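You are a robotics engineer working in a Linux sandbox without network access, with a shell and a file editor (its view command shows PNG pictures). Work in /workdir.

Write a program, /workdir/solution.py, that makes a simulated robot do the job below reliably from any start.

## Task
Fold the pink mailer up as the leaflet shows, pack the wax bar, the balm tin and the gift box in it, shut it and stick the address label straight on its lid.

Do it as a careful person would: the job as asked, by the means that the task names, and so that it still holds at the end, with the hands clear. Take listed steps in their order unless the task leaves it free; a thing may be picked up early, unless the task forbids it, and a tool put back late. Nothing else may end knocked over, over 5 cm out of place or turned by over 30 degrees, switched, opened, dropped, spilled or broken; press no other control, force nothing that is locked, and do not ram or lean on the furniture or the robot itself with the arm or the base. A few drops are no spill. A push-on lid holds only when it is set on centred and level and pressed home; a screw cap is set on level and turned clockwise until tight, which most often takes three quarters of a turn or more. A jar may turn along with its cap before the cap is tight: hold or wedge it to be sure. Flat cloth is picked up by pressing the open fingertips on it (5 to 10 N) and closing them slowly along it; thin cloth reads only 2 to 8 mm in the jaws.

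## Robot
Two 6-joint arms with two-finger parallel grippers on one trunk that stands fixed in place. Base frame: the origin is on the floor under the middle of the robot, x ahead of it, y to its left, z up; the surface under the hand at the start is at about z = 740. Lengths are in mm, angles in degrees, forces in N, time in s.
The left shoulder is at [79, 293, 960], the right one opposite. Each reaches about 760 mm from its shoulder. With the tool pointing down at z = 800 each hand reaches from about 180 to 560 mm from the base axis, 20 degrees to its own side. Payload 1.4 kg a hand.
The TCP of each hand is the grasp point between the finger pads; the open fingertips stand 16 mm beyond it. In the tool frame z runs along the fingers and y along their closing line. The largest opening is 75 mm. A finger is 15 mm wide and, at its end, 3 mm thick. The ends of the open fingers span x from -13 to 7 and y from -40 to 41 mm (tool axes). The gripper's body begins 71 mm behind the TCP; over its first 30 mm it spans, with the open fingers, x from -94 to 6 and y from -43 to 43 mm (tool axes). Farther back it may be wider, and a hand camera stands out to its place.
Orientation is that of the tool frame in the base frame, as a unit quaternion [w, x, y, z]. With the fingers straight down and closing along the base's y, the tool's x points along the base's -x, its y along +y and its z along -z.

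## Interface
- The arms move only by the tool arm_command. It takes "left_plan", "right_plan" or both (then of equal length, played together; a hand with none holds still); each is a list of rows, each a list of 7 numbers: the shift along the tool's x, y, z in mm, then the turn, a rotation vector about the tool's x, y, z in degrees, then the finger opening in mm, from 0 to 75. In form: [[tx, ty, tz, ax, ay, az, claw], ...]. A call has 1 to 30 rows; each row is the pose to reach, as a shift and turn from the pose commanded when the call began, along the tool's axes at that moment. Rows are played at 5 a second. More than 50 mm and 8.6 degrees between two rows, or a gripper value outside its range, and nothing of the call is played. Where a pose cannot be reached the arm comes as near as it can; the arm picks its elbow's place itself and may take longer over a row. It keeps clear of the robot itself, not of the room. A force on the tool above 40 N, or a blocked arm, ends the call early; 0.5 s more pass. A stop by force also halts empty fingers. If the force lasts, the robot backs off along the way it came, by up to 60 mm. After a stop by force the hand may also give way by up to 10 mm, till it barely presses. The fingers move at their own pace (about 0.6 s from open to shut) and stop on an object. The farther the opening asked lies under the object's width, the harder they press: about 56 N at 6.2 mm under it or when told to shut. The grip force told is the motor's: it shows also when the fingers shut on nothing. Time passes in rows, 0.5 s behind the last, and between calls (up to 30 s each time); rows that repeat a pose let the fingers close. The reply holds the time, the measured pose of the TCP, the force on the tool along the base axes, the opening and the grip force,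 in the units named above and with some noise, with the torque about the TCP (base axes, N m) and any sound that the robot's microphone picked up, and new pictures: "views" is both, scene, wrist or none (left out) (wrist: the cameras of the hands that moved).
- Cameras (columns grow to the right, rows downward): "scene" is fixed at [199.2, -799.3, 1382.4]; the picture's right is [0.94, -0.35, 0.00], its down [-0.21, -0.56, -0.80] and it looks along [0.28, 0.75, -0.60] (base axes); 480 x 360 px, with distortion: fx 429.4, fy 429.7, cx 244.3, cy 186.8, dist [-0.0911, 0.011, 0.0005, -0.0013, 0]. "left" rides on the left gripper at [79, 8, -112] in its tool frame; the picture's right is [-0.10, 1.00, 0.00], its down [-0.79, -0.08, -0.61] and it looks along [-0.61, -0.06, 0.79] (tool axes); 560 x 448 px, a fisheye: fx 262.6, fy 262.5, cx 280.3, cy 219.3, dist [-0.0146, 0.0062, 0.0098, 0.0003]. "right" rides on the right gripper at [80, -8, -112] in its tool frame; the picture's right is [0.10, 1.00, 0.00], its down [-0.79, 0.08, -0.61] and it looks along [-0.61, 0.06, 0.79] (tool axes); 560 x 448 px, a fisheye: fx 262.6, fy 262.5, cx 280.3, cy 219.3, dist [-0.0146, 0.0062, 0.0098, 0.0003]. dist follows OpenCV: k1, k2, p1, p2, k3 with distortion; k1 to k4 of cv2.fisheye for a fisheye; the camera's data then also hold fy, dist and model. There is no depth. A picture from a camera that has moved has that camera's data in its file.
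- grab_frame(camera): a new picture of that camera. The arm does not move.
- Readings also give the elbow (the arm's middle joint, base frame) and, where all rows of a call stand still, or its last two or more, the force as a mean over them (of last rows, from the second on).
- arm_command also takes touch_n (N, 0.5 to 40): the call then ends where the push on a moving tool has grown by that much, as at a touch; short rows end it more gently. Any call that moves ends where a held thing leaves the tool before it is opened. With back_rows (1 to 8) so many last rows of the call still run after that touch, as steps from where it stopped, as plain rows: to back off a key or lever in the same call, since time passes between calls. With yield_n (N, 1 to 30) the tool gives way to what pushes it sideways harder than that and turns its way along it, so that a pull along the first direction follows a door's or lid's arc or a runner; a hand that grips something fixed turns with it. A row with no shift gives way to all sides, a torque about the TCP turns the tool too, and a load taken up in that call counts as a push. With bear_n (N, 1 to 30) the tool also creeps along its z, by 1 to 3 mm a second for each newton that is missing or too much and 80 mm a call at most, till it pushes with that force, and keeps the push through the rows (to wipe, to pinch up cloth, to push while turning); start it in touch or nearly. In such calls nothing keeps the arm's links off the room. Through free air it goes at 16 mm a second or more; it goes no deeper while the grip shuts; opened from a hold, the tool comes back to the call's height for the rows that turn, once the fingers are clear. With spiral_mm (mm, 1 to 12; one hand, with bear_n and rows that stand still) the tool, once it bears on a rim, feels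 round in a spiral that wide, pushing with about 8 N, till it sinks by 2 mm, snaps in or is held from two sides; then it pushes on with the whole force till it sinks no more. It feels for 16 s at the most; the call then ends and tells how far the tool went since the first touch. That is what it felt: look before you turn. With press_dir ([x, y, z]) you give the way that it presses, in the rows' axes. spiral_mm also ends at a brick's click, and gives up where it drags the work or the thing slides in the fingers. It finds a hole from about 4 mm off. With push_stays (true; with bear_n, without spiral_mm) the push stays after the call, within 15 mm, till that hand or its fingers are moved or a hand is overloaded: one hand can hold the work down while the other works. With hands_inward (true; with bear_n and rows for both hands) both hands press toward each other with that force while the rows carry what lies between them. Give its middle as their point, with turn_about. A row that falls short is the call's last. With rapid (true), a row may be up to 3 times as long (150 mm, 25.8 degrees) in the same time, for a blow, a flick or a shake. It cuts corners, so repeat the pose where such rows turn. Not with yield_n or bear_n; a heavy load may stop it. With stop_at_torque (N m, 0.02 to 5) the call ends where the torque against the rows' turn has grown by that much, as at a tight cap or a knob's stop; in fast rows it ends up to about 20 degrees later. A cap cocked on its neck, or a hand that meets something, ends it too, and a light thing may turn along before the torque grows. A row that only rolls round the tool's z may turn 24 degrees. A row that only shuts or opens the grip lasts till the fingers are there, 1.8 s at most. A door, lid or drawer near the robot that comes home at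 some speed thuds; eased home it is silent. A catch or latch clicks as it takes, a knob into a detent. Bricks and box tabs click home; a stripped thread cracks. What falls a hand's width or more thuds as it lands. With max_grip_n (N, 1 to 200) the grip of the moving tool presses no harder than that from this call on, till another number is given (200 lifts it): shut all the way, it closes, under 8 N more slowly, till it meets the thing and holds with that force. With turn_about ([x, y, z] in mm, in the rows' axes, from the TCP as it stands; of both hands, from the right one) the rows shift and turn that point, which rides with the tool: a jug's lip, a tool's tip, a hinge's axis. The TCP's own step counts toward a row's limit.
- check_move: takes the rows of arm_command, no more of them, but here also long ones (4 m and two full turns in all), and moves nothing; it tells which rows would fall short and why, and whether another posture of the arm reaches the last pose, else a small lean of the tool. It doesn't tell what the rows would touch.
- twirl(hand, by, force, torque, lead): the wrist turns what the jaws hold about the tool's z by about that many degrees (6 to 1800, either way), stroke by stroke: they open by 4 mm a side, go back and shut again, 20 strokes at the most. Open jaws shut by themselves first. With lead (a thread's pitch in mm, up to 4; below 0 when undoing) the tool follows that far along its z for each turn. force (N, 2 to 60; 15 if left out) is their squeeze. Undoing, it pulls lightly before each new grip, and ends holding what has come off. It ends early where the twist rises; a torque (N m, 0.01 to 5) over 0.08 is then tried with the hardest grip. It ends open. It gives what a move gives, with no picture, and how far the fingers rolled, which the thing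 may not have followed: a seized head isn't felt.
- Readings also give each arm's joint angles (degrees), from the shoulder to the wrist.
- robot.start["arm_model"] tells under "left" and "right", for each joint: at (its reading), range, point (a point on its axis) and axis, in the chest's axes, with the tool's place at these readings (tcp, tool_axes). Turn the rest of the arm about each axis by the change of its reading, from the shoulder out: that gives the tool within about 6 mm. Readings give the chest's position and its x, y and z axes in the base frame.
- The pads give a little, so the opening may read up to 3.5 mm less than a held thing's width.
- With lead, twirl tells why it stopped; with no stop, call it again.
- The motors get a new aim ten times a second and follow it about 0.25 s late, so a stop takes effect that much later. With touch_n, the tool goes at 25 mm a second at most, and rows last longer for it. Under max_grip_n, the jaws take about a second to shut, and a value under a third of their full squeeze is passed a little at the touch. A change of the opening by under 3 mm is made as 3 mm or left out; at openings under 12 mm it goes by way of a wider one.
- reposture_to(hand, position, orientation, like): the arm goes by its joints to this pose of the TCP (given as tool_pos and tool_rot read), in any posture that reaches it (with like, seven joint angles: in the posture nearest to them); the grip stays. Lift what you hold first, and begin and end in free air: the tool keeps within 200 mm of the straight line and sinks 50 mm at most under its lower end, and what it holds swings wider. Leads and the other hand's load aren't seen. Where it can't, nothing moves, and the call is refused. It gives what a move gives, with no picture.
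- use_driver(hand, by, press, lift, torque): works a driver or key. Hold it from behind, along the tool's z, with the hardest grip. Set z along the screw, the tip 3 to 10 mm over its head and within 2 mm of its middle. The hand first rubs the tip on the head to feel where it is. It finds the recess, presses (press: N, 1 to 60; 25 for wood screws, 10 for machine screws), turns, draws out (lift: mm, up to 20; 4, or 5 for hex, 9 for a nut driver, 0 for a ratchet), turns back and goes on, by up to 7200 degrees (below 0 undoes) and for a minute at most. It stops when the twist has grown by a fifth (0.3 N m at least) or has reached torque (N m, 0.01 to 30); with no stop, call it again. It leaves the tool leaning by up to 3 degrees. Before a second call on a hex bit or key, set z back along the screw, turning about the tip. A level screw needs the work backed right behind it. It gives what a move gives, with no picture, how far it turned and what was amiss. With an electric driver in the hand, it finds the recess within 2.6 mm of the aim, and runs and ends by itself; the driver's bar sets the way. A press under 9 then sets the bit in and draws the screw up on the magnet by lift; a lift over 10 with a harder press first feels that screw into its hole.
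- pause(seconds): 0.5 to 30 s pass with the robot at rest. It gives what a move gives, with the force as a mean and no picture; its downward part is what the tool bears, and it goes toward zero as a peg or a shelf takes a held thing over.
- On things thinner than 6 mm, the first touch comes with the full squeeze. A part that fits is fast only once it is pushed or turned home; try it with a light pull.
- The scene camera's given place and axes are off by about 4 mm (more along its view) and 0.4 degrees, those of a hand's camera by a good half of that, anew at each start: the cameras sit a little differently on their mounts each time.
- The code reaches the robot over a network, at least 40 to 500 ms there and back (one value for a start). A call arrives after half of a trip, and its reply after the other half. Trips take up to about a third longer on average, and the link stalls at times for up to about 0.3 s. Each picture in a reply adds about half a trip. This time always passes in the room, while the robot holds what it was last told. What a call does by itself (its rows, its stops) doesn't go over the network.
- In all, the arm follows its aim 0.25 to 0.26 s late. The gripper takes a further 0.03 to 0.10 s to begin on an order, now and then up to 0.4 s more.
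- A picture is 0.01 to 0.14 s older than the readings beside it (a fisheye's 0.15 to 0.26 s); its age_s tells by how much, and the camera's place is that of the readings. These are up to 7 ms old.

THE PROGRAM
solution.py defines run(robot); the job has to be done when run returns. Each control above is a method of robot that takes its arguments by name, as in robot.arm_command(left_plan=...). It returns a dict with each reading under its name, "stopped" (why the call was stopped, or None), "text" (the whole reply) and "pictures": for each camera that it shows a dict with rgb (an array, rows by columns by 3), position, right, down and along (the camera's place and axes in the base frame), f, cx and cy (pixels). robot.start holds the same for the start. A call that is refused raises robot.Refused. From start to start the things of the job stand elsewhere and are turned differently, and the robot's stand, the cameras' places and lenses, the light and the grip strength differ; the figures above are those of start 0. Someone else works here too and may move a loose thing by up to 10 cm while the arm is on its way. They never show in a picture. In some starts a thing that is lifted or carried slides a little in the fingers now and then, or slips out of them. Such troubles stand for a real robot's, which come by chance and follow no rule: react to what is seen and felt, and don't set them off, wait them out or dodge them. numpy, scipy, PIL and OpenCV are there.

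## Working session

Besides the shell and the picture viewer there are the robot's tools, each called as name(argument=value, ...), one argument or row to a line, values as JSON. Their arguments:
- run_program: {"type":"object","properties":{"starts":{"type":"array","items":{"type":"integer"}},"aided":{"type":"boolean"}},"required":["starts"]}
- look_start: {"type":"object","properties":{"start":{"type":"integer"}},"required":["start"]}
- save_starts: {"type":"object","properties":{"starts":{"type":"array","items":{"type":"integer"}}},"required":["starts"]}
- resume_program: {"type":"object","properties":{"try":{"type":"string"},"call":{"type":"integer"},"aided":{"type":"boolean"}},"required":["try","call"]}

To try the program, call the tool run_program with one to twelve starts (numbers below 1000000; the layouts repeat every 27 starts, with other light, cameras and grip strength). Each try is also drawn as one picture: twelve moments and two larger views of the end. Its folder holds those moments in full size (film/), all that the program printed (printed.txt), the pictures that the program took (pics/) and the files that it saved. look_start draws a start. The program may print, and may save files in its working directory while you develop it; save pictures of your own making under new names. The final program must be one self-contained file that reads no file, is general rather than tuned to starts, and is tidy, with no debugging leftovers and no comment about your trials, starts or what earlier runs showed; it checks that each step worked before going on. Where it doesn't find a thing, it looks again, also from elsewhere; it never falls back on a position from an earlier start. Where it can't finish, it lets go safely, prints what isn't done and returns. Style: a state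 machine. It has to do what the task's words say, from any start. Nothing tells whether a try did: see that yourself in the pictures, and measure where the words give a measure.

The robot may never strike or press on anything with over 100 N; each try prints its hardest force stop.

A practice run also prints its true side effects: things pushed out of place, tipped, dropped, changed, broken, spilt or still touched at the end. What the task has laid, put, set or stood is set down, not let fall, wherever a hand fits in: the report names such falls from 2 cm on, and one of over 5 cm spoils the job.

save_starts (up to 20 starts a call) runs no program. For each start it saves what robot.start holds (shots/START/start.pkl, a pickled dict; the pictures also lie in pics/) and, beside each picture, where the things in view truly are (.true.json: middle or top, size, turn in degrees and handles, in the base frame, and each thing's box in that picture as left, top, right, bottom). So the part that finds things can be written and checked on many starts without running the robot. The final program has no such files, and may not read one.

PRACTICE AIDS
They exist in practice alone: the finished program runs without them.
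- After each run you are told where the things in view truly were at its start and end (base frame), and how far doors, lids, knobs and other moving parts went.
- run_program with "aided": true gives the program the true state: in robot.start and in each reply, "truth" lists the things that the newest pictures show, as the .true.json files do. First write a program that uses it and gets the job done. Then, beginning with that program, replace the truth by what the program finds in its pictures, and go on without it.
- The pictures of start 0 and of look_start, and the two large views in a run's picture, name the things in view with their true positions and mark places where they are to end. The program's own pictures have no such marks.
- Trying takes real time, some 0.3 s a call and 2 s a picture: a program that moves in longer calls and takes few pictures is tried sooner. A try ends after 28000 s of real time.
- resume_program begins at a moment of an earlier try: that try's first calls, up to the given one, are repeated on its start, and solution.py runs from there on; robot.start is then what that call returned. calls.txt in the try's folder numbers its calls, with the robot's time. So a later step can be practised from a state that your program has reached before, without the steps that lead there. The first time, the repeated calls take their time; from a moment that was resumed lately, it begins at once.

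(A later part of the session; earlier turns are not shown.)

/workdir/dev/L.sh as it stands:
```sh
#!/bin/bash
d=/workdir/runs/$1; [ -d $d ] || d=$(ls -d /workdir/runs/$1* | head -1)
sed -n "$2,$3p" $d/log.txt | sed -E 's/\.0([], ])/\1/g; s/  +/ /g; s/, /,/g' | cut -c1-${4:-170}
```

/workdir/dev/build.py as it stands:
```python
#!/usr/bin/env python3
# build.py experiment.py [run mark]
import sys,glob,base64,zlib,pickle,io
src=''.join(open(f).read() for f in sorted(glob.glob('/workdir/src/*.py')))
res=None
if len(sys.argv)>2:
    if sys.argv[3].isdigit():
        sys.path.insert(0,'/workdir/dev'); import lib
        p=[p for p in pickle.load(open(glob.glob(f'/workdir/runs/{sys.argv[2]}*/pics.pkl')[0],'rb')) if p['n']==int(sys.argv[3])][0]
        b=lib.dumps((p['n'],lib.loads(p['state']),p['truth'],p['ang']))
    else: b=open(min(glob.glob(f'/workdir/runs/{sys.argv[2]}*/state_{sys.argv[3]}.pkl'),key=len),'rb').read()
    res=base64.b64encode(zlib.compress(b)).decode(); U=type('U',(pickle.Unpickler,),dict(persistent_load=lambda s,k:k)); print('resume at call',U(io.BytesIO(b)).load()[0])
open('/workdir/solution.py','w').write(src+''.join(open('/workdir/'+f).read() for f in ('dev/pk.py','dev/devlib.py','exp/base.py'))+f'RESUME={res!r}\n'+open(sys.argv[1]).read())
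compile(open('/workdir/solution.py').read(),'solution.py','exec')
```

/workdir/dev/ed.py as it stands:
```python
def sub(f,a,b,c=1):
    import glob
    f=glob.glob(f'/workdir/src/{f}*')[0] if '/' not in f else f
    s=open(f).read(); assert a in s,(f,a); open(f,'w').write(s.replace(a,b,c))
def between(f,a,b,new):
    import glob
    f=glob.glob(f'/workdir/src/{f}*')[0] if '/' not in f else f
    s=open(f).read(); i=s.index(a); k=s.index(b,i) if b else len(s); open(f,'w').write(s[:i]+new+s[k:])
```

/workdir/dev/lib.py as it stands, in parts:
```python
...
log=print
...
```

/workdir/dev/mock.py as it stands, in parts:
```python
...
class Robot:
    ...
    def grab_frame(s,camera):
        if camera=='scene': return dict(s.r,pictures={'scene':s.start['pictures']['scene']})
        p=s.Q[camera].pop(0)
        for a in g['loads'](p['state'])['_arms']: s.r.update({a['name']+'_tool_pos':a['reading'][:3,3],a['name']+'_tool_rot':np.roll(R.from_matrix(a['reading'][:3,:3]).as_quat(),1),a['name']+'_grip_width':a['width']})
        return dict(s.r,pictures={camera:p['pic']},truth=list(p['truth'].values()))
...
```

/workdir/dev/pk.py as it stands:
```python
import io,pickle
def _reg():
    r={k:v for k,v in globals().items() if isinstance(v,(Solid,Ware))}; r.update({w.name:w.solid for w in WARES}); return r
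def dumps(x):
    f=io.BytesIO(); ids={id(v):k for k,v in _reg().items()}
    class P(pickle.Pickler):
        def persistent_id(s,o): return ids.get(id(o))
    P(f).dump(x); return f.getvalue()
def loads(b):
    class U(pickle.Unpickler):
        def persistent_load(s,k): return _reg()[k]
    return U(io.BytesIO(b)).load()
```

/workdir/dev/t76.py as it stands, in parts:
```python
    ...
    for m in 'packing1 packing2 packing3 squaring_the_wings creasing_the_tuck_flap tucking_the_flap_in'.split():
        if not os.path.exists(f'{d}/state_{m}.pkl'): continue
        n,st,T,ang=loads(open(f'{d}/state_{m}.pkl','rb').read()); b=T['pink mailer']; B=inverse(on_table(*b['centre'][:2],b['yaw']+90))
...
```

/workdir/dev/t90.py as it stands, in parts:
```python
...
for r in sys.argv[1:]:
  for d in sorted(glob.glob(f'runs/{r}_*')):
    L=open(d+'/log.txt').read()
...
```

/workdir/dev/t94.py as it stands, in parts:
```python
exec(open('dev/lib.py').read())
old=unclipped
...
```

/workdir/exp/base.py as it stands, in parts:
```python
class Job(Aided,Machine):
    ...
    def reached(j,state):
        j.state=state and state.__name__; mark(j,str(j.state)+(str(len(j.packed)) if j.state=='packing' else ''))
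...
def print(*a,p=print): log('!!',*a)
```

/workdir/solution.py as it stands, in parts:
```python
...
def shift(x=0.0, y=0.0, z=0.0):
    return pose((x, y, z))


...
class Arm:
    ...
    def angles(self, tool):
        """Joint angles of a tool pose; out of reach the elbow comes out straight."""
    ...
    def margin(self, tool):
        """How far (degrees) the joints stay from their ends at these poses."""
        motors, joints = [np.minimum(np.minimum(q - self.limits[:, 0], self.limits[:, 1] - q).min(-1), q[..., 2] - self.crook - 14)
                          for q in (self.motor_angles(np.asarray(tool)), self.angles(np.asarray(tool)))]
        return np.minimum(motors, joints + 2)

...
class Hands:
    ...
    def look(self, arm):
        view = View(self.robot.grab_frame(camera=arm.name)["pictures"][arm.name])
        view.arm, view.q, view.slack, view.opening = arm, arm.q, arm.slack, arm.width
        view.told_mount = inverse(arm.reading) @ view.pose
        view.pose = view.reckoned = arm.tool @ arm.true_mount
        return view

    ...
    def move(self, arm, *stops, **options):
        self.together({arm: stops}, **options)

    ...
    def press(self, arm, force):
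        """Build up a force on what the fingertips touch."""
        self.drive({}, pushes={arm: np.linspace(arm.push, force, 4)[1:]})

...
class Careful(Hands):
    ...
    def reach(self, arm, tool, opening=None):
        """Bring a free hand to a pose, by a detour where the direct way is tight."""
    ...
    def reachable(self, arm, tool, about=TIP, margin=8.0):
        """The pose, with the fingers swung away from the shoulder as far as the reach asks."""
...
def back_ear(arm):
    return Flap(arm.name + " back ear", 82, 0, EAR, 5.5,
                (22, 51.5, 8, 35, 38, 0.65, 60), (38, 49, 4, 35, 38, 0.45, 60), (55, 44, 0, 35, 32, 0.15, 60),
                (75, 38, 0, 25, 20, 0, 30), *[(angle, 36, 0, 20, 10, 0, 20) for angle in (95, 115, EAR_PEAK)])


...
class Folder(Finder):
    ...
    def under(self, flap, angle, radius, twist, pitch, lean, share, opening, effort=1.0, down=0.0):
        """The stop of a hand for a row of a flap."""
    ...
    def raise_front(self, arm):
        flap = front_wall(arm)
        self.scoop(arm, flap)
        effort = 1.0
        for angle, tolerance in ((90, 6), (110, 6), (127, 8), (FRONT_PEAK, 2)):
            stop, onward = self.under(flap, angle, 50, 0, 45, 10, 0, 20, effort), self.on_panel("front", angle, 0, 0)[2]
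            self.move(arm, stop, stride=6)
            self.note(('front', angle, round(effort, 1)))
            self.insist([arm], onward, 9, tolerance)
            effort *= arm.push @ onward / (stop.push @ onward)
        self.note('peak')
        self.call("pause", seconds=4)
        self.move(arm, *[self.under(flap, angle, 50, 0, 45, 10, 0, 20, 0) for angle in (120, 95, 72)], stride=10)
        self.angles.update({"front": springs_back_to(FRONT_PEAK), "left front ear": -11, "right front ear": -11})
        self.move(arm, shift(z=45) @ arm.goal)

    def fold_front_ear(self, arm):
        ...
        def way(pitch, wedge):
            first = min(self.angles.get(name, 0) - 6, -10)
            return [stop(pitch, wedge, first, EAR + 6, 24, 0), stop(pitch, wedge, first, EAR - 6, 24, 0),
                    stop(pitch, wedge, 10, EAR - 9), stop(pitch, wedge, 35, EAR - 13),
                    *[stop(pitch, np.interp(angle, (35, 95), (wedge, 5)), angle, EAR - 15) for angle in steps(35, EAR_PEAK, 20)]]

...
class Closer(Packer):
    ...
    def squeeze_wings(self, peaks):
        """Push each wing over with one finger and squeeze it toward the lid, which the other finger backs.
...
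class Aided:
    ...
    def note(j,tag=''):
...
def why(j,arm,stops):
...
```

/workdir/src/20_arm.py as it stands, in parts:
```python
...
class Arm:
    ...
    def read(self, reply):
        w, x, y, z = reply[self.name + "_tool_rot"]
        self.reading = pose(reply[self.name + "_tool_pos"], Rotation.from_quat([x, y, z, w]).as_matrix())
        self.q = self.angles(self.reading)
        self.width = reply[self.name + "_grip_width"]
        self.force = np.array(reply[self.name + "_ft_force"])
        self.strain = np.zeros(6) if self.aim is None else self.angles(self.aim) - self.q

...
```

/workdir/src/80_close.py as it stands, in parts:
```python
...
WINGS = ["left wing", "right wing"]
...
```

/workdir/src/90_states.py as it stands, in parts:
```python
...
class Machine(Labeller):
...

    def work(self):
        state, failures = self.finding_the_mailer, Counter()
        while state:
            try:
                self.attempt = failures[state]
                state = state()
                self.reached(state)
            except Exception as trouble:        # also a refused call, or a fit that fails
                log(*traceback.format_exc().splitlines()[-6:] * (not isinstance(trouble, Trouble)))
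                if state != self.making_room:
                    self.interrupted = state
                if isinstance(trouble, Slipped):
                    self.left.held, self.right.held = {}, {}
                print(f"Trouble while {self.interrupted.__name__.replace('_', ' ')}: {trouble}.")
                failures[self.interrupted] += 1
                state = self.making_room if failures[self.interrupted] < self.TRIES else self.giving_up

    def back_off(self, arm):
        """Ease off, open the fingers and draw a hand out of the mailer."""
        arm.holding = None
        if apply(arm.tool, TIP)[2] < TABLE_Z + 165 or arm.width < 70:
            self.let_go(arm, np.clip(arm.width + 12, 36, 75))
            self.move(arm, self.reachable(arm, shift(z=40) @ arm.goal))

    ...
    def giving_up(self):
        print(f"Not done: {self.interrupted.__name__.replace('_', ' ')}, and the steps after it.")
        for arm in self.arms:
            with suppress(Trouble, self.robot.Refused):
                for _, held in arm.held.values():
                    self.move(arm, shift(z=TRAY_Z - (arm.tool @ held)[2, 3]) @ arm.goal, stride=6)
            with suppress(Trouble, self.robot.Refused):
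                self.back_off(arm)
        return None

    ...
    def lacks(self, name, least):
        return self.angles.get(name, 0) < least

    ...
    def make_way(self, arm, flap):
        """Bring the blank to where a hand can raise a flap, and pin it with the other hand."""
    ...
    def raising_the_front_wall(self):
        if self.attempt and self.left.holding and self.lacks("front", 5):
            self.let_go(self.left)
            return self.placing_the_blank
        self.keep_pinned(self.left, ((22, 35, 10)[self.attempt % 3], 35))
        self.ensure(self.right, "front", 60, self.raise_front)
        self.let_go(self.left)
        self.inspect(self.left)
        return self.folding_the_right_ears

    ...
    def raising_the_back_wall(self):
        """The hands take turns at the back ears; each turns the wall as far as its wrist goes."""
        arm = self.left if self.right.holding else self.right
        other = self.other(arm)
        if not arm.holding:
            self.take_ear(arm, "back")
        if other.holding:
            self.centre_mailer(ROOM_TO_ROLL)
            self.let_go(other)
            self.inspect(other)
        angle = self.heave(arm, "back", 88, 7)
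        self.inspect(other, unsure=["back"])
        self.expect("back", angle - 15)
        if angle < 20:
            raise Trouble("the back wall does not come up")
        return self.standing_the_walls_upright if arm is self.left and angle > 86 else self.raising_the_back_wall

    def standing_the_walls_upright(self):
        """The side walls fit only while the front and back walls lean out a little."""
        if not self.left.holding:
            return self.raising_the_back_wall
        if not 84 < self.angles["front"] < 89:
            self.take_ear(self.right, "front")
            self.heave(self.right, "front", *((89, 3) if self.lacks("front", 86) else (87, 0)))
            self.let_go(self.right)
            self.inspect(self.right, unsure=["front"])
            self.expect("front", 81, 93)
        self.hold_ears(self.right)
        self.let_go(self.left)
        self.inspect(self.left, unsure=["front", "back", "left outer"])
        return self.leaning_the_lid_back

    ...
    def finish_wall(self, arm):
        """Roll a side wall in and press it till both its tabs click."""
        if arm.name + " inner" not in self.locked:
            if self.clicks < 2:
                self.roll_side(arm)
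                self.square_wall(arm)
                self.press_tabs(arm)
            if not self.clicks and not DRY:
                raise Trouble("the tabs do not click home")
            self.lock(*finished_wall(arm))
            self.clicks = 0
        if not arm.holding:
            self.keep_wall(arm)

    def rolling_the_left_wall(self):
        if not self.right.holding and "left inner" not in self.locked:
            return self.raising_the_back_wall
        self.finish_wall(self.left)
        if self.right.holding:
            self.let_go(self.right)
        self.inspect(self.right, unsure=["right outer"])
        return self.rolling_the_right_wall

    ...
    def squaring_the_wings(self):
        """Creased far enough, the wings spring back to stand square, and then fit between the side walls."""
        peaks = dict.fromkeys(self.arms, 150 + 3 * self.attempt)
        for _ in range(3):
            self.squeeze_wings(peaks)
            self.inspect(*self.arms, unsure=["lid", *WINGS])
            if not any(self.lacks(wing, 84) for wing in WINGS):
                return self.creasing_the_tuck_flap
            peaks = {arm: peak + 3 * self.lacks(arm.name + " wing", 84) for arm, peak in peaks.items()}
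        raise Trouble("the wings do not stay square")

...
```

```bash
cd /workdir && dev/L.sh 138_start317 148 200 210; cat src/70_pack.py; grep -n "TRIES" dev/*.py exp/*.py solution.py
```

```text
[418] 10 front=87.1 | r (34,-80,26) (0,9,6) F(0,2,13) w16
[424] pinched RT=73 RI=107 | r (32,-84,20) (-2,5,0) F(1,2,26) w9
 ! 425 heard: click,click
[426] 6 front=87.7 back=87.7 RT=92 RI=87 | r (35,-81,23) (1,8,3) F(0,2,13) w16
 place [420. 30. 0. 18. 18.]
[430] carried [415,34,742] 1 0 front=89.4 back=88.3 LT=93 | l (24,93,35) (-5,1,-1) F(-1,1,6) w9 r (24,-84,37) (-4,0,0) F(0,0,4) w9
== mark packing0 436 t 949.8
 at wax (17,377,4) 0.94 1 [ 4.1 -0.9 0.1 -0.3] 0
 at wax (13,377,5) 0.98 0.93 [ 0.1 -1.2 1. -0.7] 0
[443] gripped [415,33,741] 1 0 back=89 | l (12,379,9) (0,1,-3) F(0,0,1) w45 r (-41,-84,113) (-2,1,-1) F(1,2,0) w36
 ! 444 stopped in row 9 (left hand): the held thing left the tool; the commanded pose is now the measured one

!! Trouble while packing: the arm was stopped: stopped in row 9 (left hand): the held thing left the tool; the commanded pose is now the measured one.
[458] seen (415,34,1) [-0.7 1.1 -0.2] sh0.98 front=90/89 RBE=90 RO=90/90 RT=90/91 RI=90/88
== mark packing0+ 458 t 992.3
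[460] seen (415,34,1) [-0.9 1.1 -0.3] sh0.99 
 place [420. 30. 0. 18. 18.]
 at wax (27,376,4) 0.93 1 [ 3.2 -1.8 0.1 -0.5] 0
 at wax (24,375,5) 0.98 0.93 [-0.5 -2.4 1. -0.2] 0
[469] gripped | l (23,377,10) (0,0,-2) F(-1,-1,1) w45 r (-22,-154,174) (-1,0,-1) F(1,1,0) w75
[471] seen (414,35,1) [-0.9 1.9 -0.1] sh0.98 
[476] seen (414,33,1) [-1.4 0.4 -0.1] sh0.98 
 at wax (4,0,91) [-6.1 0.4 0.6 -0. 1.6 -0. ] 0.66 [-6.3 -0.1 3.8 0.1] 2
[480] lowered | l (13,-3,14) (-1,1,0) F(0,0,0) w44
 ware wax (14,-1,13) 2
[481] down | l (15,-3,14) (0,1,5) F(0,1,5) w44
 at wax (13,-3,4) 0.88 0.99 [-2. -1.1 0.8 0.3] 0
== mark packing1 485 t 1049.8
[488] seen (414,35,1) [-1.3 1.8 0. ] sh0.98 
 place [420. 30. 0. 18. 18.]
 at wax (13,-5,4) 0.9 1 [-1.9 -1.8 0.9 0.1] 0
 at balm (-60,354,4) 0.92 1 [ 1.8 -1.9 0.6 -0. ] 0
 at balm (-60,355,4) 0.92 1 [ 1.4 -1.8 1. -0. ] 0
[497] gripped | l (-62,354,8) (0,-2,-2) F(0,0,2) w51
 ! 498 stopped in row 8 (left hand): the held thing left the tool; the commanded pose is now the measured one

!! Trouble while packing: the arm was stopped: stopped in row 8 (left hand): the held thing left the tool; the commanded pose is now the measured one.
[507] seen (414,34,1) [-1.2 1.5 0.1] sh0.98 
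== mark packing1+ 507 t 1091.8
[509] seen (414,34,1) [-1.4 1.6 0.1] sh0.98 
 place [420. 30. 0. 18. 18.]
 at wax (13,-4,4) 0.9 0.99 [-1.8 -1.3 1. 0.1] 0
 at balm (-58,352,4) 0.93 1 [ 2.3 -1.9 0.6 -0. ] 0
 at balm (-58,352,4) 0.92 1 [ 1.9 -1.8 1. -0. ] 0
[518] gripped | l (-58,351,9) (2,-1,0) F(-1,-1,2) w51
[520] seen (415,35,1) [-0.3 2. -0.1] sh0.97 
 ! 521 stopped in row 13 (left hand): the held thing left the tool; the commanded pose is now the measured one

!! Trouble while packing: the arm was stopped: stopped in row 13 (left hand): the held thing left the tool; the commanded pose is now the measured one.
!! Not done: packing,and the steps after it.
== mark None 527 t 1130.1
== mark end 527 t 1130.1
real 1530.84 cpu 95.1 pics 114


# ---------------------------------------------------------------- packing

class Packer(Folder):

    def lean_lid(self, arm, peak=-55):
        """Bend the upright lid back, out of the wrist's way."""
        def stop(angle, effort):
            attitude = hand_pose((0, 0, 0), -arm.side * 25, 55)
            point, _, onward = self.on_panel("lid", angle, 85, arm.side * 45)
            return Stop(pose(point + (CARD + 4) * onward, self.box[:3, :3]) @ attitude, 0, -effort * onward, {"lid": angle})

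        self.reach(arm, stop(18, 0).tool, 0)
        self.move(arm, stop(2, 0), *[stop(angle, 3) for angle in steps(0, peak, 12)], stride=10)
        self.note('bent')
        self.call("pause", seconds=3)
        self.move(arm, *[stop(angle, 0) for angle in steps(peak, 0, 15)], stride=12)
        self.angles["lid"] = -springs_back_to(-peak)
        self.note('leaning')

    def pick(self, arm, ware):
        def way(spare, angle):
            tool = self.wares[ware] @ turn(Z, angle) @ ware.hold
            return [Stop(shift(z=rise) @ tool, ware.size[1] + spare) for rise in (90, 35, 0)]

        self.things.pop("tray", None)
        del self.things[ware.name]
        yaw, handy = heading(self.wares[ware]), heading(self.box) + ware.yaw if self.in_mailer(ware) else -arm.side * 20
        angles = sorted(range(0, 360, ware.symmetry), key=lambda angle: abs(wrap(yaw + angle - handy)))
        angles = angles[:1] if self.in_mailer(ware) else angles
        spare, angle = self.roomiest(arm, way, (21, 10), angles, least=2 - 2 * self.attempt)
        above, hover, grasp = way(spare, angle)
        self.reach(arm, above.tool, above.opening)
        for viewpoint in (hover.tool, above.tool, above.tool @ shift(y=40), above.tool @ shift(y=-40)):
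            self.move(arm, viewpoint)
            if self.locate([self.sight(arm)], ware) or self.in_mailer(ware):
                break
        else:
            raise Trouble(f"the {ware.name} has gone")
        angle += ware.symmetry * round(wrap(yaw - heading(self.wares[ware])) / ware.symmetry)
        if np.abs(difference(grasp.tool, way(spare, angle)[2].tool)).max() > 20:
            raise Trouble(f"the {ware.name} has been moved")
        self.move(arm, *way(spare, angle)[1:], stride=8)
        self.grip(arm, 0, max_grip_n=20)
        self.note('gripped')
        if abs(arm.width - ware.size[1] + 1) > 4:
            raise Trouble(f"the fingers missed the {ware.name}")
        self.things.pop(ware.name, None)
        arm.held = {ware.name: (ware.solid, inverse(ware.hold))}
        self.move(arm, shift(z=90) @ arm.goal, stride=12)

    def check_load(self, arm, ware):
        """Make sure that the ware is still between the fingers, and see how far it has slid."""
        if arm.width < ware.size[1] - 10:
            raise Slipped(f"the {ware.name} has slipped out")
        held = arm.held[ware.name][1]
        at, share = fit_outline([self.sight(arm)], ware.colour, ware.coloured, arm.tool @ held, (5, 1, 2, 0, 4, 0))
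        self.located(ware, at, difference(arm.tool @ held, at), share)
        if share > 0.3:
            x, _, z = difference(arm.tool @ held, at)[:3]
            arm.held[ware.name] = ware.solid, held @ shift(x * ramp(abs(x), 3, 7), 0, z - np.clip(z / 2, -2, 2))

    def over_place(self, ware, held, rise=0.0, aside=0.0):
        """The pose of a hand that holds a ware over its place, or so much nearer to the wall beside it."""
        x, y = ware.place
        return self.box @ on_table(x, y + aside * round(y / 50), ware.yaw, CARD + rise) @ inverse(held)

    def put(self, arm, ware):
        """Lower a ware along the side wall, clear of its neighbour, then close up to that."""
        def tool(*where):
            return self.over_place(ware, arm.held[ware.name][1], *where)

        self.reach(arm, tool(90))
        self.track()
        self.check_load(arm, ware)
        self.move(arm, tool(80), tool(50), stride=12)
        for aside in (7.5, 12):
            self.move(arm, tool(28, aside), stride=6)
            self.move(arm, tool(5, aside), stride=4)
            self.note('lowered')
            if arm.tool[2, 3] < arm.goal[2, 3] + 6:
                break
        else:
            self.move(arm, tool(50), tool(90), stride=12)
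            raise Trouble(f"the {ware.name} does not get down to the floor")
        self.move(arm, tool(3), Stop(tool(0), push=-2 * Z), stride=3)
        self.note('down')
        self.wares[ware] = arm.tool @ arm.held.pop(ware.name)[1]
        self.grip(arm, ware.size[1] + 4)
        self.move(arm, shift(z=20) @ arm.goal, shift(z=85) @ arm.goal, stride=8)

    def in_mailer(self, ware):
        return (np.abs(difference(self.box, self.wares[ware])[:2]) < (HALF_DEPTH, HALF_WIDTH)).all()

    def count_contents(self, arm):
        """Look into the mailer, and note which wares lie in it clear of the lid's flaps."""
        self.reach(arm, self.reachable(arm, self.hand((0, arm.side * 22, 115), -arm.side * 90, -3)), 75)
        sight, self.packed = self.sight(arm), set()
        for ware in WARES:
            if self.locate([sight], ware) and self.in_mailer(ware):
                del self.things[ware.name]
                if apply(inverse(self.box) @ self.wares[ware], ware.coloured)[:, 0].min() > -47:
                    self.packed.add(ware)
exp/base.py:2:    TRIES=3
exp/dryfull.py:3:    TRIES=1; robot=type('R',(),dict(Refused=KeyboardInterrupt))
solution.py:2285:    TRIES = 5
solution.py:2302:                state = self.making_room if failures[self.interrupted] < self.TRIES else self.giving_up
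solution.py:2818:    TRIES=3
```

```bash
cd /workdir && dev/L.sh 138_start310 196 214 230; echo; dev/L.sh 138_start307 44 58 200; echo; dev/L.sh 138_start315 46 62 200
```

```text
 ware balm (-10,48,22) 12
 ware gift (-3,-54,23) 12
[461] seen (435,26,0) [-0.3 -4.3 5.7] sh0.92 lid=59/54 tuck=124/136
 ! 462 right hand out of reach,approached as far as the arm can: row 3 (row 3: the arm would meet the robot's body; short by 13 mm and 2 degrees)

!! Trouble while tucking the flap in: the right arm takes no aim.
 ! 468 right hand out of reach,approached as far as the arm can: row 1 (row 1: the arm would meet the robot's body; short by 38 mm and 6 degrees)

!! Trouble while tucking the flap in: the right arm takes no aim.
 ! 477 right hand out of reach,approached as far as the arm can: row 1 (row 1: the arm would meet the robot's body; short by 7 mm and 1 degrees)
[484] seen (414,-1,-3) [-1.4 3.2 0.4] sh0.94 lid=33/32 tuck=107/82
[488] seen (413,-4,-3) [-0.9 -0.2 0.2] sh0.95 tuck=84/82
== mark tucking_the_flap_in+ 488 t 1098.6
[490] seen (413,-4,-3) [-1. -0.2 0.2] sh0.95 
[492] ('steer',[0,0,0]) [416,-3,741] -3 0 front=89.4 lid=32 tuck=82 | l (-25,154,224) (1,0,-1) F(2,1,1) w75 r (-17,-11,166) (0,-1,0) F(1,0,1) w66
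 ware wax (3,-3,12) 0
 ware balm (-29,50,12) 0
 ware gift (-5,-53,12) 0
[493] ('steer',[0.1,0.1,-0.1]) | r (-17,-8,160) (0,2,1) F(0,0,2) w66

[140] seen (422,-85,7) [0.6 0. 0.1] sh0.99 
 pin (35,90,35) []
[145] seen (422,-86,7) [-0.8 -1.1 -0.1] sh0.99 
 fold_front_ear (40,40) [(11,'finger 1','front',8)]
[147] swept [422,-84,741] 7 0 front=91.1 LFE=74 | l (-28,125,47) (5,71,6) F(0,15,10) w22 r (47,-33,6) (-5,0,-1) F(-4,-2,30) w59
[154] seen (422,-88,8) [-0.7 -0.8 0.1] sh0.99 front=87/87 LFE=42/40

!! Trouble while folding the left ears: the left front ear stands at 42 degrees.
[156] seen (421,-88,8) [-1. -0.4 0.2] sh0.99 
== mark folding_the_left_ears+ 156 t 340.6
 place [420. -82. 8. 18. 18.]
 fold_front_ear (30,50) [(5,'knuckles','o knuckles',8),(10,'finger 1','front',8),(11,'joint',5,1)]
[158] swept [422,-86,741] 8 0 front=75.3 LFE=154 | l (-28,43,36) (-4,-10,1) F(-2,2,1) w24
[164] seen (422,-87,8) [-0.2 0.1 0. ] sh0.99 front=73/73 LFE=92/90
[169] ('toe',1.4,0.7,3.7) front=73 LFE=90 LBE=2 | l (68,114,6) (-3,2,2) F(-1,7,-1) w60

[150] seen (418,-87,7) [ 0.5 -0.3 0.2] sh0.98 
 pin (35,90,35) []
[155] seen (416,-88,7) [-1.4 -0.9 0.2] sh0.99 
 fold_front_ear (30,50) [(11,'knuckles','o knuckles',8)]
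[157] swept [417,-84,741] 7 0 front=69.6 LFE=152 | l (-38,49,39) (-5,-5,-1) F(-1,2,1) w24 r (49,-31,6) (-4,3,-1) F(-1,-1,27) w60
[163] seen (417,-86,7) [-0.6 1.2 0.1] sh0.99 LFE=92/89
[168] ('toe',3,-43.1,10.3) [417,-85,741] 6 0 LFE=89 | l (76,70,16) (4,-42,10) F(0,0,-1) w60

!! Trouble while folding the left ears: the finger does not bear on the left back ear.
[175] seen (416,-87,6) [-1.3 0.8 -0.1] sh0.99 
== mark folding_the_left_ears+ 175 t 400.8
 place [420. -82. 8. 16. 18.]
[180] ('toe',3,-7.6,13.5) front=70 LBE=8 | l (70,105,16) (-2,-7,11) F(4,3,0) w62
[182] under LBE=50 | l (79,86,43) (-2,-28,18) F(2,1,-2) w61
[183] over LBE=140 | l (81,50,32) (5,-6,2) F(-1,3,1) w20
[188] seen (417,-87,7) [-1. 0.3 0.2] sh0.99 LBE=72/73
== mark raising_the_left_side 188 t 440.9
```

```bash
cd /workdir && cat src/80_close.py src/45_plan.py
```

```text
# ---------------------------------------------------------------- shutting the lid

WINGS = ["left wing", "right wing"]
TUCKED = 118        # the fold at which the fingers keep hold of the ridge of lid and tuck flap


class Closer(Packer):

    def riding(self, name, upright, reference, **angles):
        """Carry a hand's pose along with a panel, from the reference folds to others."""
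        before = panel_poses(pose(), {"back": 90, **reference})[name]
        return panel_poses(self.box, {**self.angles, **angles})[name] @ inverse(before) @ upright

    def crease_tuck(self, arm, peak=122):
        """Take the tuck flap between the fingers, turn it forward, and push the lid back under it."""
        def stop(slant, angle, askew=0, opening=0, lid=self.angles["lid"]):
            upright = hand_pose((HALF_DEPTH, arm.side * 35, 205), -arm.side * 90, slant)
            upright = turn(-Y, askew, (HALF_DEPTH, 0, 222)) @ upright
            return Stop(self.riding("tuck", upright, {}, tuck=angle, lid=lid), opening, angles={"tuck": angle, "lid": lid})

        def way(slant):
            first = stop(slant, tuck, askew, 46)
            return [Stop(first.tool @ shift(z=-45), 46), first, stop(slant, tuck, askew, 24),
                    stop(slant, tuck + askew / 2, askew / 2, 14), stop(slant, tuck + askew, 0, 5),
                    *[stop(slant, angle, lid=lid) for angle, lid in ((55, -5), (75, -10), (95, -22), (peak, 80 - peak))]]

        tuck = self.angles.get("tuck", 0)
        askew = max(43 - tuck, 0)
        slant, = self.roomiest(arm, way, (30, 20, 40, 10))
        stops = way(slant)
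        self.reach(arm, stops[0].tool, 46)
        self.move(arm, *stops[1:3], stride=10)
        self.move(arm, *stops[3:], stride=4, twist=4, max_grip_n=45)
        self.call("pause", seconds=3)
        self.note('turned')
        self.move(arm, *[stop(slant, angle, lid=lid) for angle, lid in ((100, -24), (78, -4), (66, 9), (68, 2))], stride=5)
        self.angles.update(lid=-2, tuck=71)
        self.let_go(arm, 40, 55)
        self.note('tuck')

    def turn_wings(self, peak=114):
        """Take both wings by their faces, draw the lid upright by them, and turn them in one after the other."""
        def stop(arm, wing, lid, askew=0, opening=0):
            name = arm.name + " wing"
            upright = hand_pose((HALF_DEPTH - 38, arm.side * LID_HALF_WIDTH, 138), 0, 54)
            upright = turn(arm.side * Z, askew, (HALF_DEPTH - 50, arm.side * LID_HALF_WIDTH, 0)) @ upright
            return Stop(self.riding(name, upright, {name: 90}, lid=lid, **{name: wing}), opening, -2 * Z * (lid > 0),
                        {name: wing, "lid": lid})

        def both(*rows, **options):
            self.together({arm: [stop(arm, *row) for row in rows] for arm in self.arms}, **options)

        lid, rest = self.angles["lid"], springs_back_to(peak)
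        for arm in self.arms:
            self.reach(arm, stop(arm, 0, lid, 40).tool @ shift(z=-40), 44)
        both((0, lid, 40, 44), (0, lid, 40, 20), stride=10)
        self.note('astride')
        both((18, lid, 22, 12), (36, lid, 6, 5), (45, lid), (45, 0), (45, 10), stride=4, twist=4, max_grip_n=25)
        for arm, idle in zip(self.arms, (45, rest)):
            self.together({arm: [stop(arm, wing, 10) for wing in (65, 80, 97, *[peak] * 15, 97, 80, rest)],
                           self.other(arm): [stop(self.other(arm), idle, 10)] * 21}, stride=4, twist=4)
            self.note('turned')
        both((rest, 0), stride=6)
        self.angles.update(dict.fromkeys(WINGS, rest), lid=0)
        self.together({arm: [Stop(arm.goal, 24)] * 3 + [arm.goal @ shift(z=-45)] for arm in self.arms})

    def squeeze_wings(self, peaks):
        """Push each wing over with one finger and squeeze it toward the lid, which the other finger backs.

        The fingers end beyond the wing's edge, so that their opening alone sets its angle.
        """
        def stop(arm, wing, radius, spare, force=0.0):
            ahead = min(radius, WING) * sin(wing) - CARD / 2 * cos(wing) + max(spare - 6, 0)
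            opening, aside = ahead + CARD / 2 + min(spare, 6), LID_HALF_WIDTH + radius * cos(wing) + CARD / 2 * sin(wing)
            upright = hand_pose((HALF_DEPTH - ahead + opening / 2, arm.side * aside, 142), -arm.side * 90, 72, 0, TOE)
            return Stop(self.riding("lid", upright, {}), opening, self.along(0, -arm.side * force, 0),
                        {arm.name + " wing": wing, "lid": self.angles["lid"]})

        firsts = {arm: stop(arm, min(self.angles[arm.name + " wing"], 80), 42, 6) for arm in self.arms}
        for arm, first in firsts.items():
            self.reach(arm, first.tool @ shift(z=-35), first.opening)
        self.together({arm: [first, stop(arm, 90, 42, 6, 2), stop(arm, 110, 45, 3, 2)] for arm, first in firsts.items()}, stride=4)
        self.steer({arm: [stop(arm, *row, 2) for row in ((124, 51, 2), (134, 58, 1), (peak - 7, 62, 0), (peak, 61, 0))]
                    for arm, peak in peaks.items()}, max_grip_n=25)
        self.call("pause", seconds=4)
        self.note('squeezed')
        self.together({arm: [stop(arm, 140, 66, 16), stop(arm, 120, 70, 20), stop(arm, 90, 56, 14),
                             stop(arm, 90, 56, 14).tool @ shift(z=-50)] for arm in self.arms}, stride=5)
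        self.angles.update(dict.fromkeys(WINGS, 88))

    def lid_force(self, point, lid, lid_effort, tuck_effort):
        """The force at a point on the tuck flap that bends the creases of both lid and tuck."""
        levers = [np.cross(self.along(0, -1, 0), point - self.on_panel("lid", lid, radius, 0)[0]) for radius in (0, LID_DEPTH)]
        return np.linalg.pinv(levers) @ [lid_effort, tuck_effort] * CREASE_TORQUE * 2 * LID_HALF_WIDTH

    def take_wall(self, arm):
        """Hold the mailer down by the front end of a side wall, clear of the lid's flaps."""
        grasp = self.hand((-24, arm.side * 89.8, 55), 0, 54)
        self.reach(arm, pose(self.along(-10, 0, 45)) @ grasp, 36)
        self.move(arm, grasp, stride=8)
        self.grip(arm, 0, max_grip_n=45)
        self.holds(arm, "wall", 6, 12)
        self.press(arm, -9 * Z)

    def pinch_ridge(self, arm):
        """Slide the fingers over the ridge: one pushes the tuck flap under the lid, which the other backs."""
        def stop(lean, pitch, part, spare, forward):
            angle, tilt, radius = tuck + part * (TUCKED - tuck), lid + forward * np.clip(45 - lid, 0, 21), 43 - 4 * part
            lean += 18 * (part - 1) - max(lid + 3 * part, 0)
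            opening = min((radius * sin(angle) + CARD / 2 + spare) / cos(lean + tilt), 74)
            point = self.on_panel("tuck", angle, radius, arm.side * 14, lid=tilt)[0]
            attitude = turn(Y, lean) @ hand_pose((0, 0, 0), -arm.side * 90, pitch, 0, HEEL - arm.side * opening / 2 * Y)
            return Stop(pose(point, self.box[:3, :3]) @ attitude, opening,
                        part * self.lid_force(point, tilt, 0.45, 0.55), {"lid": tilt, "tuck": angle})

        def way(lean, pitch):
            return [stop(lean, pitch, *row) for row in (
                (0, 22, 0), (0.25, 22, 0.3), (0.5, 16, 0.45), (0.75, 4, 0.55), (0.9, 0, 0.75), (1, 0, 1))]

        lid, tuck = self.angles["lid"], self.angles["tuck"]
        stops = way(*self.roomiest(arm, way, (22, 17, 12), (46, 42, 50)))
        self.reach(arm, shift(z=30) @ stops[0].tool, stops[0].opening)
        self.steer({arm: [Stop(shift(z=8) @ stops[0].tool), *stops[:4]]}, max_grip_n=25)
        self.angles.update(stops[3].angles)
        self.track(["lid", "tuck"])
        if self.angles["tuck"] < 86:
            raise Trouble("the finger does not fold the tuck flap")
        self.steer({arm: stops[4:]})
        self.angles.update(stops[-1].angles)

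    def with_lid(self, tool, lid, *push, opening=None):
        """The stop of a hand that rides with the lid to another angle."""
        hinge, _, onward = self.on_panel("lid", lid, 0, 0)
        return Stop(turn(self.along(0, -1, 0), lid - self.angles["lid"], hinge + CARD / 2 * onward) @ tool, opening,
                    self.along(*push), {"lid": lid})

    def lower_ridge(self, arm):
        """Bring the pinched flap down behind the front wall, by sight."""
        for _ in range(10):
            expected = self.angles["lid"]
            self.track(["lid", "tuck"])
            lid, tuck = self.angles["lid"], self.angles["tuck"]
            if tuck < 96 or lid < expected - 18:
                break
            if lid > 63:
                return
            if tuck < 110 and lid < 57:
                self.grip(arm, max(arm.opening - 3, 33))
            else:
                self.move(arm, *[self.with_lid(arm.goal, angle, 2, 0, -4.2) for angle in steps(lid, 45 if lid < 35 else 67, 8)],
                          stride=3, twist=2)
                self.angles["lid"] = 45 if lid < 35 else 65
            self.note('lower')
        raise Trouble("the tuck flap does not come along with the fingers")

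    def push_home(self, arm):
        """Draw one finger up off the flap while the other pushes the lid shut."""
        def stop(part, spread, lid, ahead, down):
            opening = min(arm.opening + spread, 74)
            result = self.with_lid(pose(fingertip), lid, ahead, 0, -down, opening=opening)
            axes = (turn(self.along(0, 1, 0), part * (lean + 12)) @ arm.goal)[:3, :3]
            result.tool = pose(result.tool[:3, 3], axes) @ pose(-HEEL - arm.side * opening / 2 * Y)
            return result

        fingertip = apply(arm.tool, HEEL + arm.side * arm.width / 2 * Y)
        lean, lid = arm.side * np.degrees(np.arcsin(arm.goal[2, 1])), self.angles["lid"]
        self.move(arm, stop(0.2, 9, lid + 1, 0, 4), stop(0.45, 22, lid + 2, -1.5, 4), stop(0.7, 30, lid + 5, -2, 4.5),
                  stop(1, 30, 80, -2, 5), stop(1, 30, 90, -1, 8), stride=3, twist=2)
        self.note('home')
        self.bear_on_lid(arm)

    def bear_on_lid(self, arm):
        """Keep the lid down until its crease has set."""
        self.press(arm, -10 * Z)
        self.call("pause", seconds=4)
        self.note('shut')
        self.angles.update(lid=90, tuck=89)
        self.unpin(arm, rise=70)

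    def press_lid(self, arm):
        attitude = hand_pose((0, 0, 0), -arm.side * 60, 30, 0, HEEL)
        stops = [self.pushing("lid", angle, 88, arm.side * 10, attitude, 0, 0, effort)
                 for angle, effort in ((self.angles["lid"] - 8, 0), (76, 1), (83, 1.5), (90, 2))]
        self.reach(arm, shift(z=20) @ stops[0].tool, 0)
        self.move(arm, *stops, stride=4)
        self.bear_on_lid(arm)


class Careful(Hands):
    """Chooses among ways by how clear they keep of the room, the mailer and the other arm."""

    AMPLE = 12.0

    def __init__(self, robot):
        super().__init__(robot)
        self.box = None         # the mailer's frame
        self.angles = {}        # its folds
        self.things = {}        # placed solids of what else is on the table

    def other(self, arm):
        return self.left if arm is self.right else self.right

    def leeway(self, arm, stops, beat=-np.inf):
        """The least room (mm) at any of the stops; the search ends once it is down to `beat`."""
        other, least = self.other(arm), self.AMPLE
        for margin in arm.margin([stop.tool for stop in stops]):
            least = min(least, 3 * (margin - 3))
        partner = arm_solids(other, other.goal, other.opening)
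        opening, angles = arm.opening, dict(self.angles)
        for stop in stops:
            if least <= beat:
                break
            opening = opening if stop.opening is None else stop.opening
            angles.update(stop.angles)
            solids, boards = arm_solids(arm, stop.tool, opening), mailer_solids(self.box, angles)
            fingers = {name: solids.pop(name) for name in list(solids) if name.startswith(("tip", "finger"))}
            standing = {name: board for name, board in boards.items()
                        if name not in stop.angles and apply(board[1], board[0].middle)[2] > TABLE_Z + 5}
            least = gap({**solids, **fingers}, {**partner, **PLATFORM}, least + 8)[0] - 8
            least = gap(solids, {**boards, **TABLE, **self.things}, least)[0]
            least = gap(fingers, {**standing, **self.things}, least - 6)[0] + 6
        return least

    def roomiest(self, arm, way, *choices, least=-5.0):
        """The choices, preferred ones first, for which way(*choice) leaves the most room."""
        best, most = None, -np.inf
        for choice in itertools.product(*choices):
            room = self.leeway(arm, way(*choice), most + 1)
            if room > most + 1:
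                best, most = choice, room
        if most < least:
            raise NoRoom(f"there is no room for the {arm.name} hand")
        return best

    def reach(self, arm, tool, opening=None):
        """Bring a free hand to a pose, by a detour where the direct way is tight."""
        opening = arm.opening if opening is None else opening

        def corners(rise, back, out):
            aside = shift(-back, arm.side * out, rise)
            return [self.reachable(arm, aside @ end) for end in (arm.goal, tool) if rise or back or out] + [tool]

        def way(*detour):
            qs = [arm.wanted, *arm.motor_angles(np.array(corners(*detour)))]
            return [Stop(arm.true_pose(a + (b - a) * part), opening) for a, b in zip(qs, qs[1:])
                    for part in steps(0, 1, 1 / (np.abs((b - a) / [4, 5, 6, 8, 10, 15]).max() + 1e-6))]

        least = min(self.leeway(arm, [Stop(arm.goal, opening)]), 0) - 5
        for corner in corners(*self.roomiest(arm, way, (0, 60, 130), (0, 60), (0, 80), least=least)):
            self.swing({arm: corner}, {arm: opening})

    def reachable(self, arm, tool, about=TIP, margin=8.0):
        """The pose, with the fingers swung away from the shoulder as far as the reach asks."""
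        point = apply(tool, about)
        axis = unit(np.cross(point - arm.base, Z))
        options = np.array([turn(axis, angle, point) @ tool for angle in range(0, 60, 2)])
        return options[np.argmax(np.minimum(arm.margin(options), margin) - 0.3 * np.arange(len(options)))]
```

```bash
cd /workdir && cat > dev/t95.py <<'E'
exec(open('dev/lib.py').read())
out=[]
for r in sys.argv[1:]:
  for d in sorted(glob.glob(f'runs/{r}_*')):
    try: A=[loads(open(f'{d}/state_{m}.pkl','rb').read())[3] for m in ('folding_the_right_ears','standing_the_walls_upright','leaning_the_lid_back','rolling_the_right_wall')]
    except FileNotFoundError: continue
    L=open(d+'/log.txt').read(); m=re.search(r'peak.*?front=(\S+)',L) or re.search(r"'front', 14.*?front=(\S+)",L)
    out.append((float(m[1]) if m else 0,d[5:].replace('_start','/'),*[round(a['front']) for a in A],round(A[0]['left front ear']),L.count('standing the walls'),L.count('tabs do not')))
for o in sorted(out): print(*o,end=' | ')
E
python3 dev/t95.py 121 125 130 133 138; echo; dev/L.sh 138_start310 172 198 200 | grep -v "ware wax\|ware gift"
```

```text
0 121/17 83 71 87 88 -12 0 0 | 0 121/19 79 70 86 88 -10 0 0 | 0 121/27 82 71 86 88 -12 0 0 | 0 121/28 83 70 86 88 -11 0 0 | 0 121/29 86 74 86 88 -13 0 0 | 0 121/31 84 71 86 88 -12 0 0 | 0 121/32 82 70 87 88 -12 0 0 | 0 121/34 82 72 86 88 -12 0 0 | 0 121/36 82 71 85 88 -9 0 0 | 0 125/116 88 72 88 88 -18 0 0 | 0 125/133 80 70 86 88 -10 0 0 | 0 125/138 83 71 86 88 -12 0 0 | 0 125/150 84 72 86 88 -12 0 0 | 0 125/154 83 70 85 88 -9 0 0 | 0 125/20 84 72 86 88 -12 0 0 | 0 125/23 82 70 86 88 -11 0 0 | 0 125/26 85 71 86 88 -12 0 0 | 137.8 138/303 78 70 82 88 -1 0 0 | 141.5 133/274 79 68 84 88 -1 0 0 | 142.6 138/320 79 70 82 88 -6 0 1 | 144.1 138/286 84 70 86 88 -11 0 0 | 144.4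 130/222 84 72 86 88 -11 0 0 | 144.5 133/270 84 72 86 88 -11 0 0 | 144.6 138/317 86 71 86 88 -12 0 0 | 144.9 138/300 83 70 86 88 -12 0 0 | 145.0 133/272 84 70 86 88 -11 0 0 | 145.2 133/281 86 71 86 87 -12 0 0 | 145.5 138/312 84 71 87 88 -12 0 0 | 145.8 130/24 86 72 87 88 -12 0 0 | 145.8 133/295 84 71 86 88 -12 0 0 | 145.8 138/315 82 71 87 88 -12 0 0 | 145.9 133/271 86 72 87 88 -12 0 0 | 146.1 130/213 85 71 87 88 -12 0 0 | 146.2 130/30 84 72 87 88 -12 0 0 | 146.3 130/231 87 71 87 88 -13 0 0 | 146.5 133/277 85 71 87 88 -13 0 0 | 146.5 133/284 83 73 87 88 -13 0 0 | 146.5 138/310 87 71 87 88 -13 0 0 | 146.8 130/103 87 71 87 88 -13 0 0 | 146.8 130/201 86 71 87 88 -13 0 0 | 146.8 133/275 85 71 87 88 -13 0 0 | 146.8 138/306 87 72 87 88 -14 0 0 | 146.9 130/206 86 72 88 88 -14 0 0 | 146.9 138/309 85 71 87 88 -13 0 0 | 147.3 138/323 86 71 87 88 -14 0 0 | 147.5 138/307 85 74 89 88 -19 0 0 | 
[421] turned [433,26,741] -2 0 back=84.9 lid=-38 tuck=122 LW=86 RW=81 | l (-24,87,55) (2,-2,0) F(1,-1,9) w9 r (98,-32,153) (-3,3,1) F(-4,-2,3) w3
[425] tuck back=90.5 tuck=71 | r (-19,-60,204) (0,1,0) F(1,1,-1) w40
[428] seen (435,23,-2) [ 3.2 -1.2 -0.3] sh0.96 lid=-4/-7 tuck=71
== mark tucking_the_flap_in 428 t 991.4
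[434] seen (433,23,-2) [ 1. -0.7 0. ] sh0.94 
[436] ('steer',[0,0,0]) lid=-7 | l (-22,150,225) (0,0,0) F(0,0,-2) w75 r (59,-8,205) (-1,2,2) F(3,2,1) w65
[437] ('steer',[0.1,-0.1,-0.1]) | r (61,-8,199) (1,2,3) F(4,1,2) w65
[438] ('steer',[0.1,-0.2,-1.1]) lid=0 tuck=88 | r (43,-10,177) (-3,0,-3) F(0,0,1) w65
[439] ('steer',[0.5,-0.3,-1.4]) tuck=98 | r (39,-10,167) (0,0,-1) F(-3,0,1) w62
[440] ('steer',[0.6,-0.3,-2]) lid=2 tuck=110 | r (33,-10,156) (1,0,-2) F(-4,0,2) w48
[442] seen (432,20,-2) [ 0.7 -4.2 -0.2] sh0.97 lid=3/2 tuck=111/110 LW=90/86 RW=90/81
[443] ('steer',[0.6,-0,-2.4]) lid=5 tuck=116 | r (32,-7,153) (6,-1,3) F(-2,-2,3) w42
[444] ('steer',[0.5,0.2,-3.1]) lid=14 tuck=122 | r (21,-7,139) (1,-1,-2) F(-2,-1,4) w45
[446] seen (431,20,-2) [-1.1 -4.1 -0.2] sh0.97 lid=15/14 tuck=119/122
[447] lower back=91 lid=27 tuck=132 RW=85 | r (5,-9,120) (16,-2,7) F(0,0,4) w45
[449] seen (430,24,-2) [-1.2 0.4 0.1] sh0.98 lid=28/27 tuck=129/132
[450] lower [425,25,741] -4 0 | r (2,-14,109) (24,-4,17) F(3,2,4) w46
[452] seen (424,24,-5) [-0. 0.7 -0.4] sh0.99 
[453] lower [427,27,741] -2 0 lid=44 RW=88 | r (3,-11,94) (21,0,20) F(-3,-2,8) w46
[455] seen (426,26,-2) [0.3 0.9 0.3] sh0.99 lid=45/44 tuck=115/132
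 ! 456 stopped in row 10 (right hand): the held thing left the tool; the commanded pose is now the measured one
[459] lower [449,31,753] -7 12 front=91.2 lid=54 tuck=136 | r (-4,-2,99) (14,10,55) F(-7,-3,18) w45
 ware balm (-10,48,22) 12
[461] seen (435,26,0) [-0.3 -4.3 5.7] sh0.92 lid=59/54 tuck=124/136
```

```bash
cd /workdir && cat > dev/t96.py <<'E'
exec(open('dev/lib.py').read())
out=[]
for r in sys.argv[1:]:
  for d in sorted(glob.glob(f'runs/{r}_*')):
    try: A=[loads(open(f'{d}/state_{m}.pkl','rb').read()) for m in ('creasing_the_tuck_flap','tucking_the_flap_in')]
    except FileNotFoundError: continue
    L=open(d+'/log.txt').read()
    out.append((min(round(A[1][3][w]) for w in WINGS),d[5:].replace('_start','/'),*[f"{A[0][3][w]:.0f}({A[0][1]['angles'][w]:.0f})>{A[1][3][w]:.0f}" for w in WINGS],L.count('squeezed'),L.count('] lower ')))
for o in sorted(out): print(*o[1:],end=' | ')
E
python3 dev/t96.py 130 133 138; echo; dev/L.sh 138_start310 158 172 220 | grep -v "ware wax\|ware gift"
```

```text
138/310 86(87)>86 81(84)>81 1 5 | 130/201 83(85)>83 86(90)>86 1 2 | 138/309 85(86)>85 87(90)>87 2 2 | 130/103 86(87)>86 89(92)>88 1 2 | 133/270 86(87)>86 88(90)>88 1 2 | 138/320 90(89)>90 86(87)>86 1 2 | 130/30 87(88)>87 90(91)>90 1 2 | 130/222 88(88)>88 89(91)>89 1 2 | 130/231 89(90)>89 88(88)>88 1 2 | 133/272 90(90)>90 88(88)>88 1 2 | 133/281 88(88)>88 88(87)>88 1 2 | 133/284 88(89)>88 90(88)>90 1 2 | 138/286 89(88)>89 88(87)>88 1 2 | 138/300 88(88)>88 88(90)>88 1 2 | 138/303 89(90)>89 88(88)>88 1 2 | 138/307 88(88)>88 88(90)>88 1 4 | 138/312 89(88)>89 88(90)>88 1 2 | 138/315 88(89)>88 90(89)>90 1 2 | 130/213 89(89)>89 89(91)>89 1 2 | 130/24 89(88)>89 89(90)>89 1 2 | 133/271 89(89)>89 90(90)>89 1 2 | 133/274 89(88)>89 89(87)>89 1 2 | 133/275 89(90)>89 90(93)>90 2 2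 | 133/277 89(89)>89 90(89)>90 1 2 | 133/295 89(90)>89 90(88)>90 1 2 | 138/306 89(89)>89 89(90)>89 1 3 | 138/323 89(89)>89 89(91)>89 1 2 | 
[387] turned [425,-1,742] -1 0 LW=56 RW=57 | l (10,107,125) (-3,4,-6) F(-1,0,0) w2 r (11,-104,129) (-2,-1,-2) F(1,2,1) w2
[393] seen (426,-3,-1) [0.6 0.1 0.1] sh0.98 lid=1 LW=57/56 RW=59/58
== mark squaring_the_wings 393 t 891.1
[397] ('steer',[-0,-2,0],[0,2,0]) [427,14,742] -2 0 back=90.6 lid=0 LW=130 RW=110 | l (34,54,138) (-2,-2,2) F(2,1,0) w45 r (32,-53,138) (-3,4,2) F(1,-1,0) w48
 ware balm (-8,48,12) 0
[398] ('steer',[0.1,-1.7,-0.1],[0.3,1.5,-0.2]) [428,17,741] -2 0 RW=118 | l (36,42,139) (0,-2,3) F(1,1,1) w44 r (32,-43,133) (-4,1,-3) F(0,-1,1) w45
[399] ('steer',[0.1,-1.4,-0.3],[0.6,1.3,0.1]) [429,24,741] -3 0 LW=143 RW=128 | l (42,37,137) (3,2,1) F(-2,1,1) w36 r (37,-33,137) (-2,2,1) F(-3,-2,0) w36
[400] ('steer',[-0.1,-1.7,-0.4],[0.7,1,0.1]) [431,23,742] -5 0 LW=146 RW=138 | l (47,33,137) (6,1,1) F(-1,4,1) w34 r (41,-31,137) (0,0,1) F(-3,-2,0) w31
[401] squeezed |
[406] seen (430,24,-2) [-1.3 -0.8 0. ] sh0.98 LW=86/86 RW=83/81
[410] seen (431,24,-2) [-0.2 -0.3 0.2] sh0.98 
== mark creasing_the_tuck_flap 410 t 941.8
[416] seen (432,26,-2) [ 0.4 1.7 -0.2] sh0.98 
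[421] turned [433,26,741] -2 0 back=84.9 lid=-38 tuck=122 LW=86 RW=81 | l (-24,87,55) (2,-2,0) F(1,-1,9) w9 r (98,-32,153) (-3,3,1) F(-4,-2,3) w3
```

```bash
cd /workdir && cat > /tmp/e.py <<'E'
exec(open('dev/ed.py').read())
between('90','    def work(self):','    def back_off','''    def work(self):
        state, failures = self.finding_the_mailer, Counter()
        while state:
            if state not in (self.making_room, self.giving_up):
                self.step = state
            stage = self.step, len(self.packed)
            self.attempt = failures[stage]
            try:
                state = state()
                self.reached(state)
            except Exception as trouble:        # also a refused call, or a fit that fails
                log(*traceback.format_exc().splitlines()[-6:] * (not isinstance(trouble, Trouble)))
                if isinstance(trouble, Slipped):
                    self.left.held, self.right.held = {}, {}
                print(f"Trouble while {self.step.__name__.replace('_', ' ')}: {trouble}.")
                failures[stage] += 1
                state = self.making_room if failures[stage] < self.TRIES else self.giving_up

''')
s=open('src/90_states.py').read().replace('self.interrupted','self.step'); open('src/90_states.py','w').write(s)
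sub('90','''        for _ in range(3):
            self.squeeze_wings(peaks)''','''        for least in (86, 85, 84):
            self.squeeze_wings(peaks)''')
sub('90','self.lacks(wing, 84)','self.lacks(wing, least)')
sub('90','self.lacks(arm.name + " wing", 84)','self.lacks(arm.name + " wing", least)')
sub('90','150 + 3 * self.attempt','150 + 3 * min(self.attempt, 2)')
sub('90','''        for arm in self.arms:
            with suppress(Trouble, self.robot.Refused):
                for _, held''','''        for arm in self.arms:
            with suppress(Exception):
                for _, held''')
sub('90','''            with suppress(Trouble, self.robot.Refused):
                self.back_off''','''            with suppress(Exception):
                self.back_off''')
sub('60','min(self.angles.get(name, 0) - 6, -10)','min(self.angles.get(name, 0) - 9, -10)')
sub('60','"left front ear": -11, "right front ear": -11','"left front ear": -13, "right front ear": -13')
E
python3 /tmp/e.py; grep -n "interrupted" exp/*.py dev/*.py | cut -c1-150; sed -i 's/TRIES=3/TRIES=4/' exp/base.py
cat > exp/x.py <<'E'
def experiment(j):
    a=j.left; flap=back_ear(a)
    j.make_way(a,flap)
    beside = j.under(flap, *flap.landing)
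    j.reach(a, j.reachable(a, shift(z=40) @ beside.tool), beside.opening); j.note('above')
    log(a.strain,a.margin(beside.tool),a.q,why(j,a,[beside]))
    j.move(a, shift(z=15)@beside.tool, stride=15); j.note('half'); log(a.strain)
    j.move(a, beside, stride=15); j.note('beside'); log(a.strain)
    j.press(a, -5 * Z); j.note('pressed'); log(a.strain)
    j.robot.grab_frame(camera='scene'); j.look(a)
E
python3 dev/build.py exp/x.py 138_start315 folding_the_left_ears+; grep -n "def why" solution.py
```

```text
dev/devlib.py:35:    d={k:v for k,v in j.__dict__.items() if k not in('robot','left','right','arms','reply','interrupted')}
resume at call 175
2806:def why(j,arm,stops):
```

```bash
cd /workdir && sed -i "s/'reply','interrupted'/'reply','interrupted','step'/" dev/devlib.py && python3 dev/build.py exp/x.py 138_start315 folding_the_left_ears+; grep -n "def step\|\.step\b" src/[1-8]*.py | head -3
```

```text
resume at call 175
src/10_geom.py:96:def steps(first, last, size):
```

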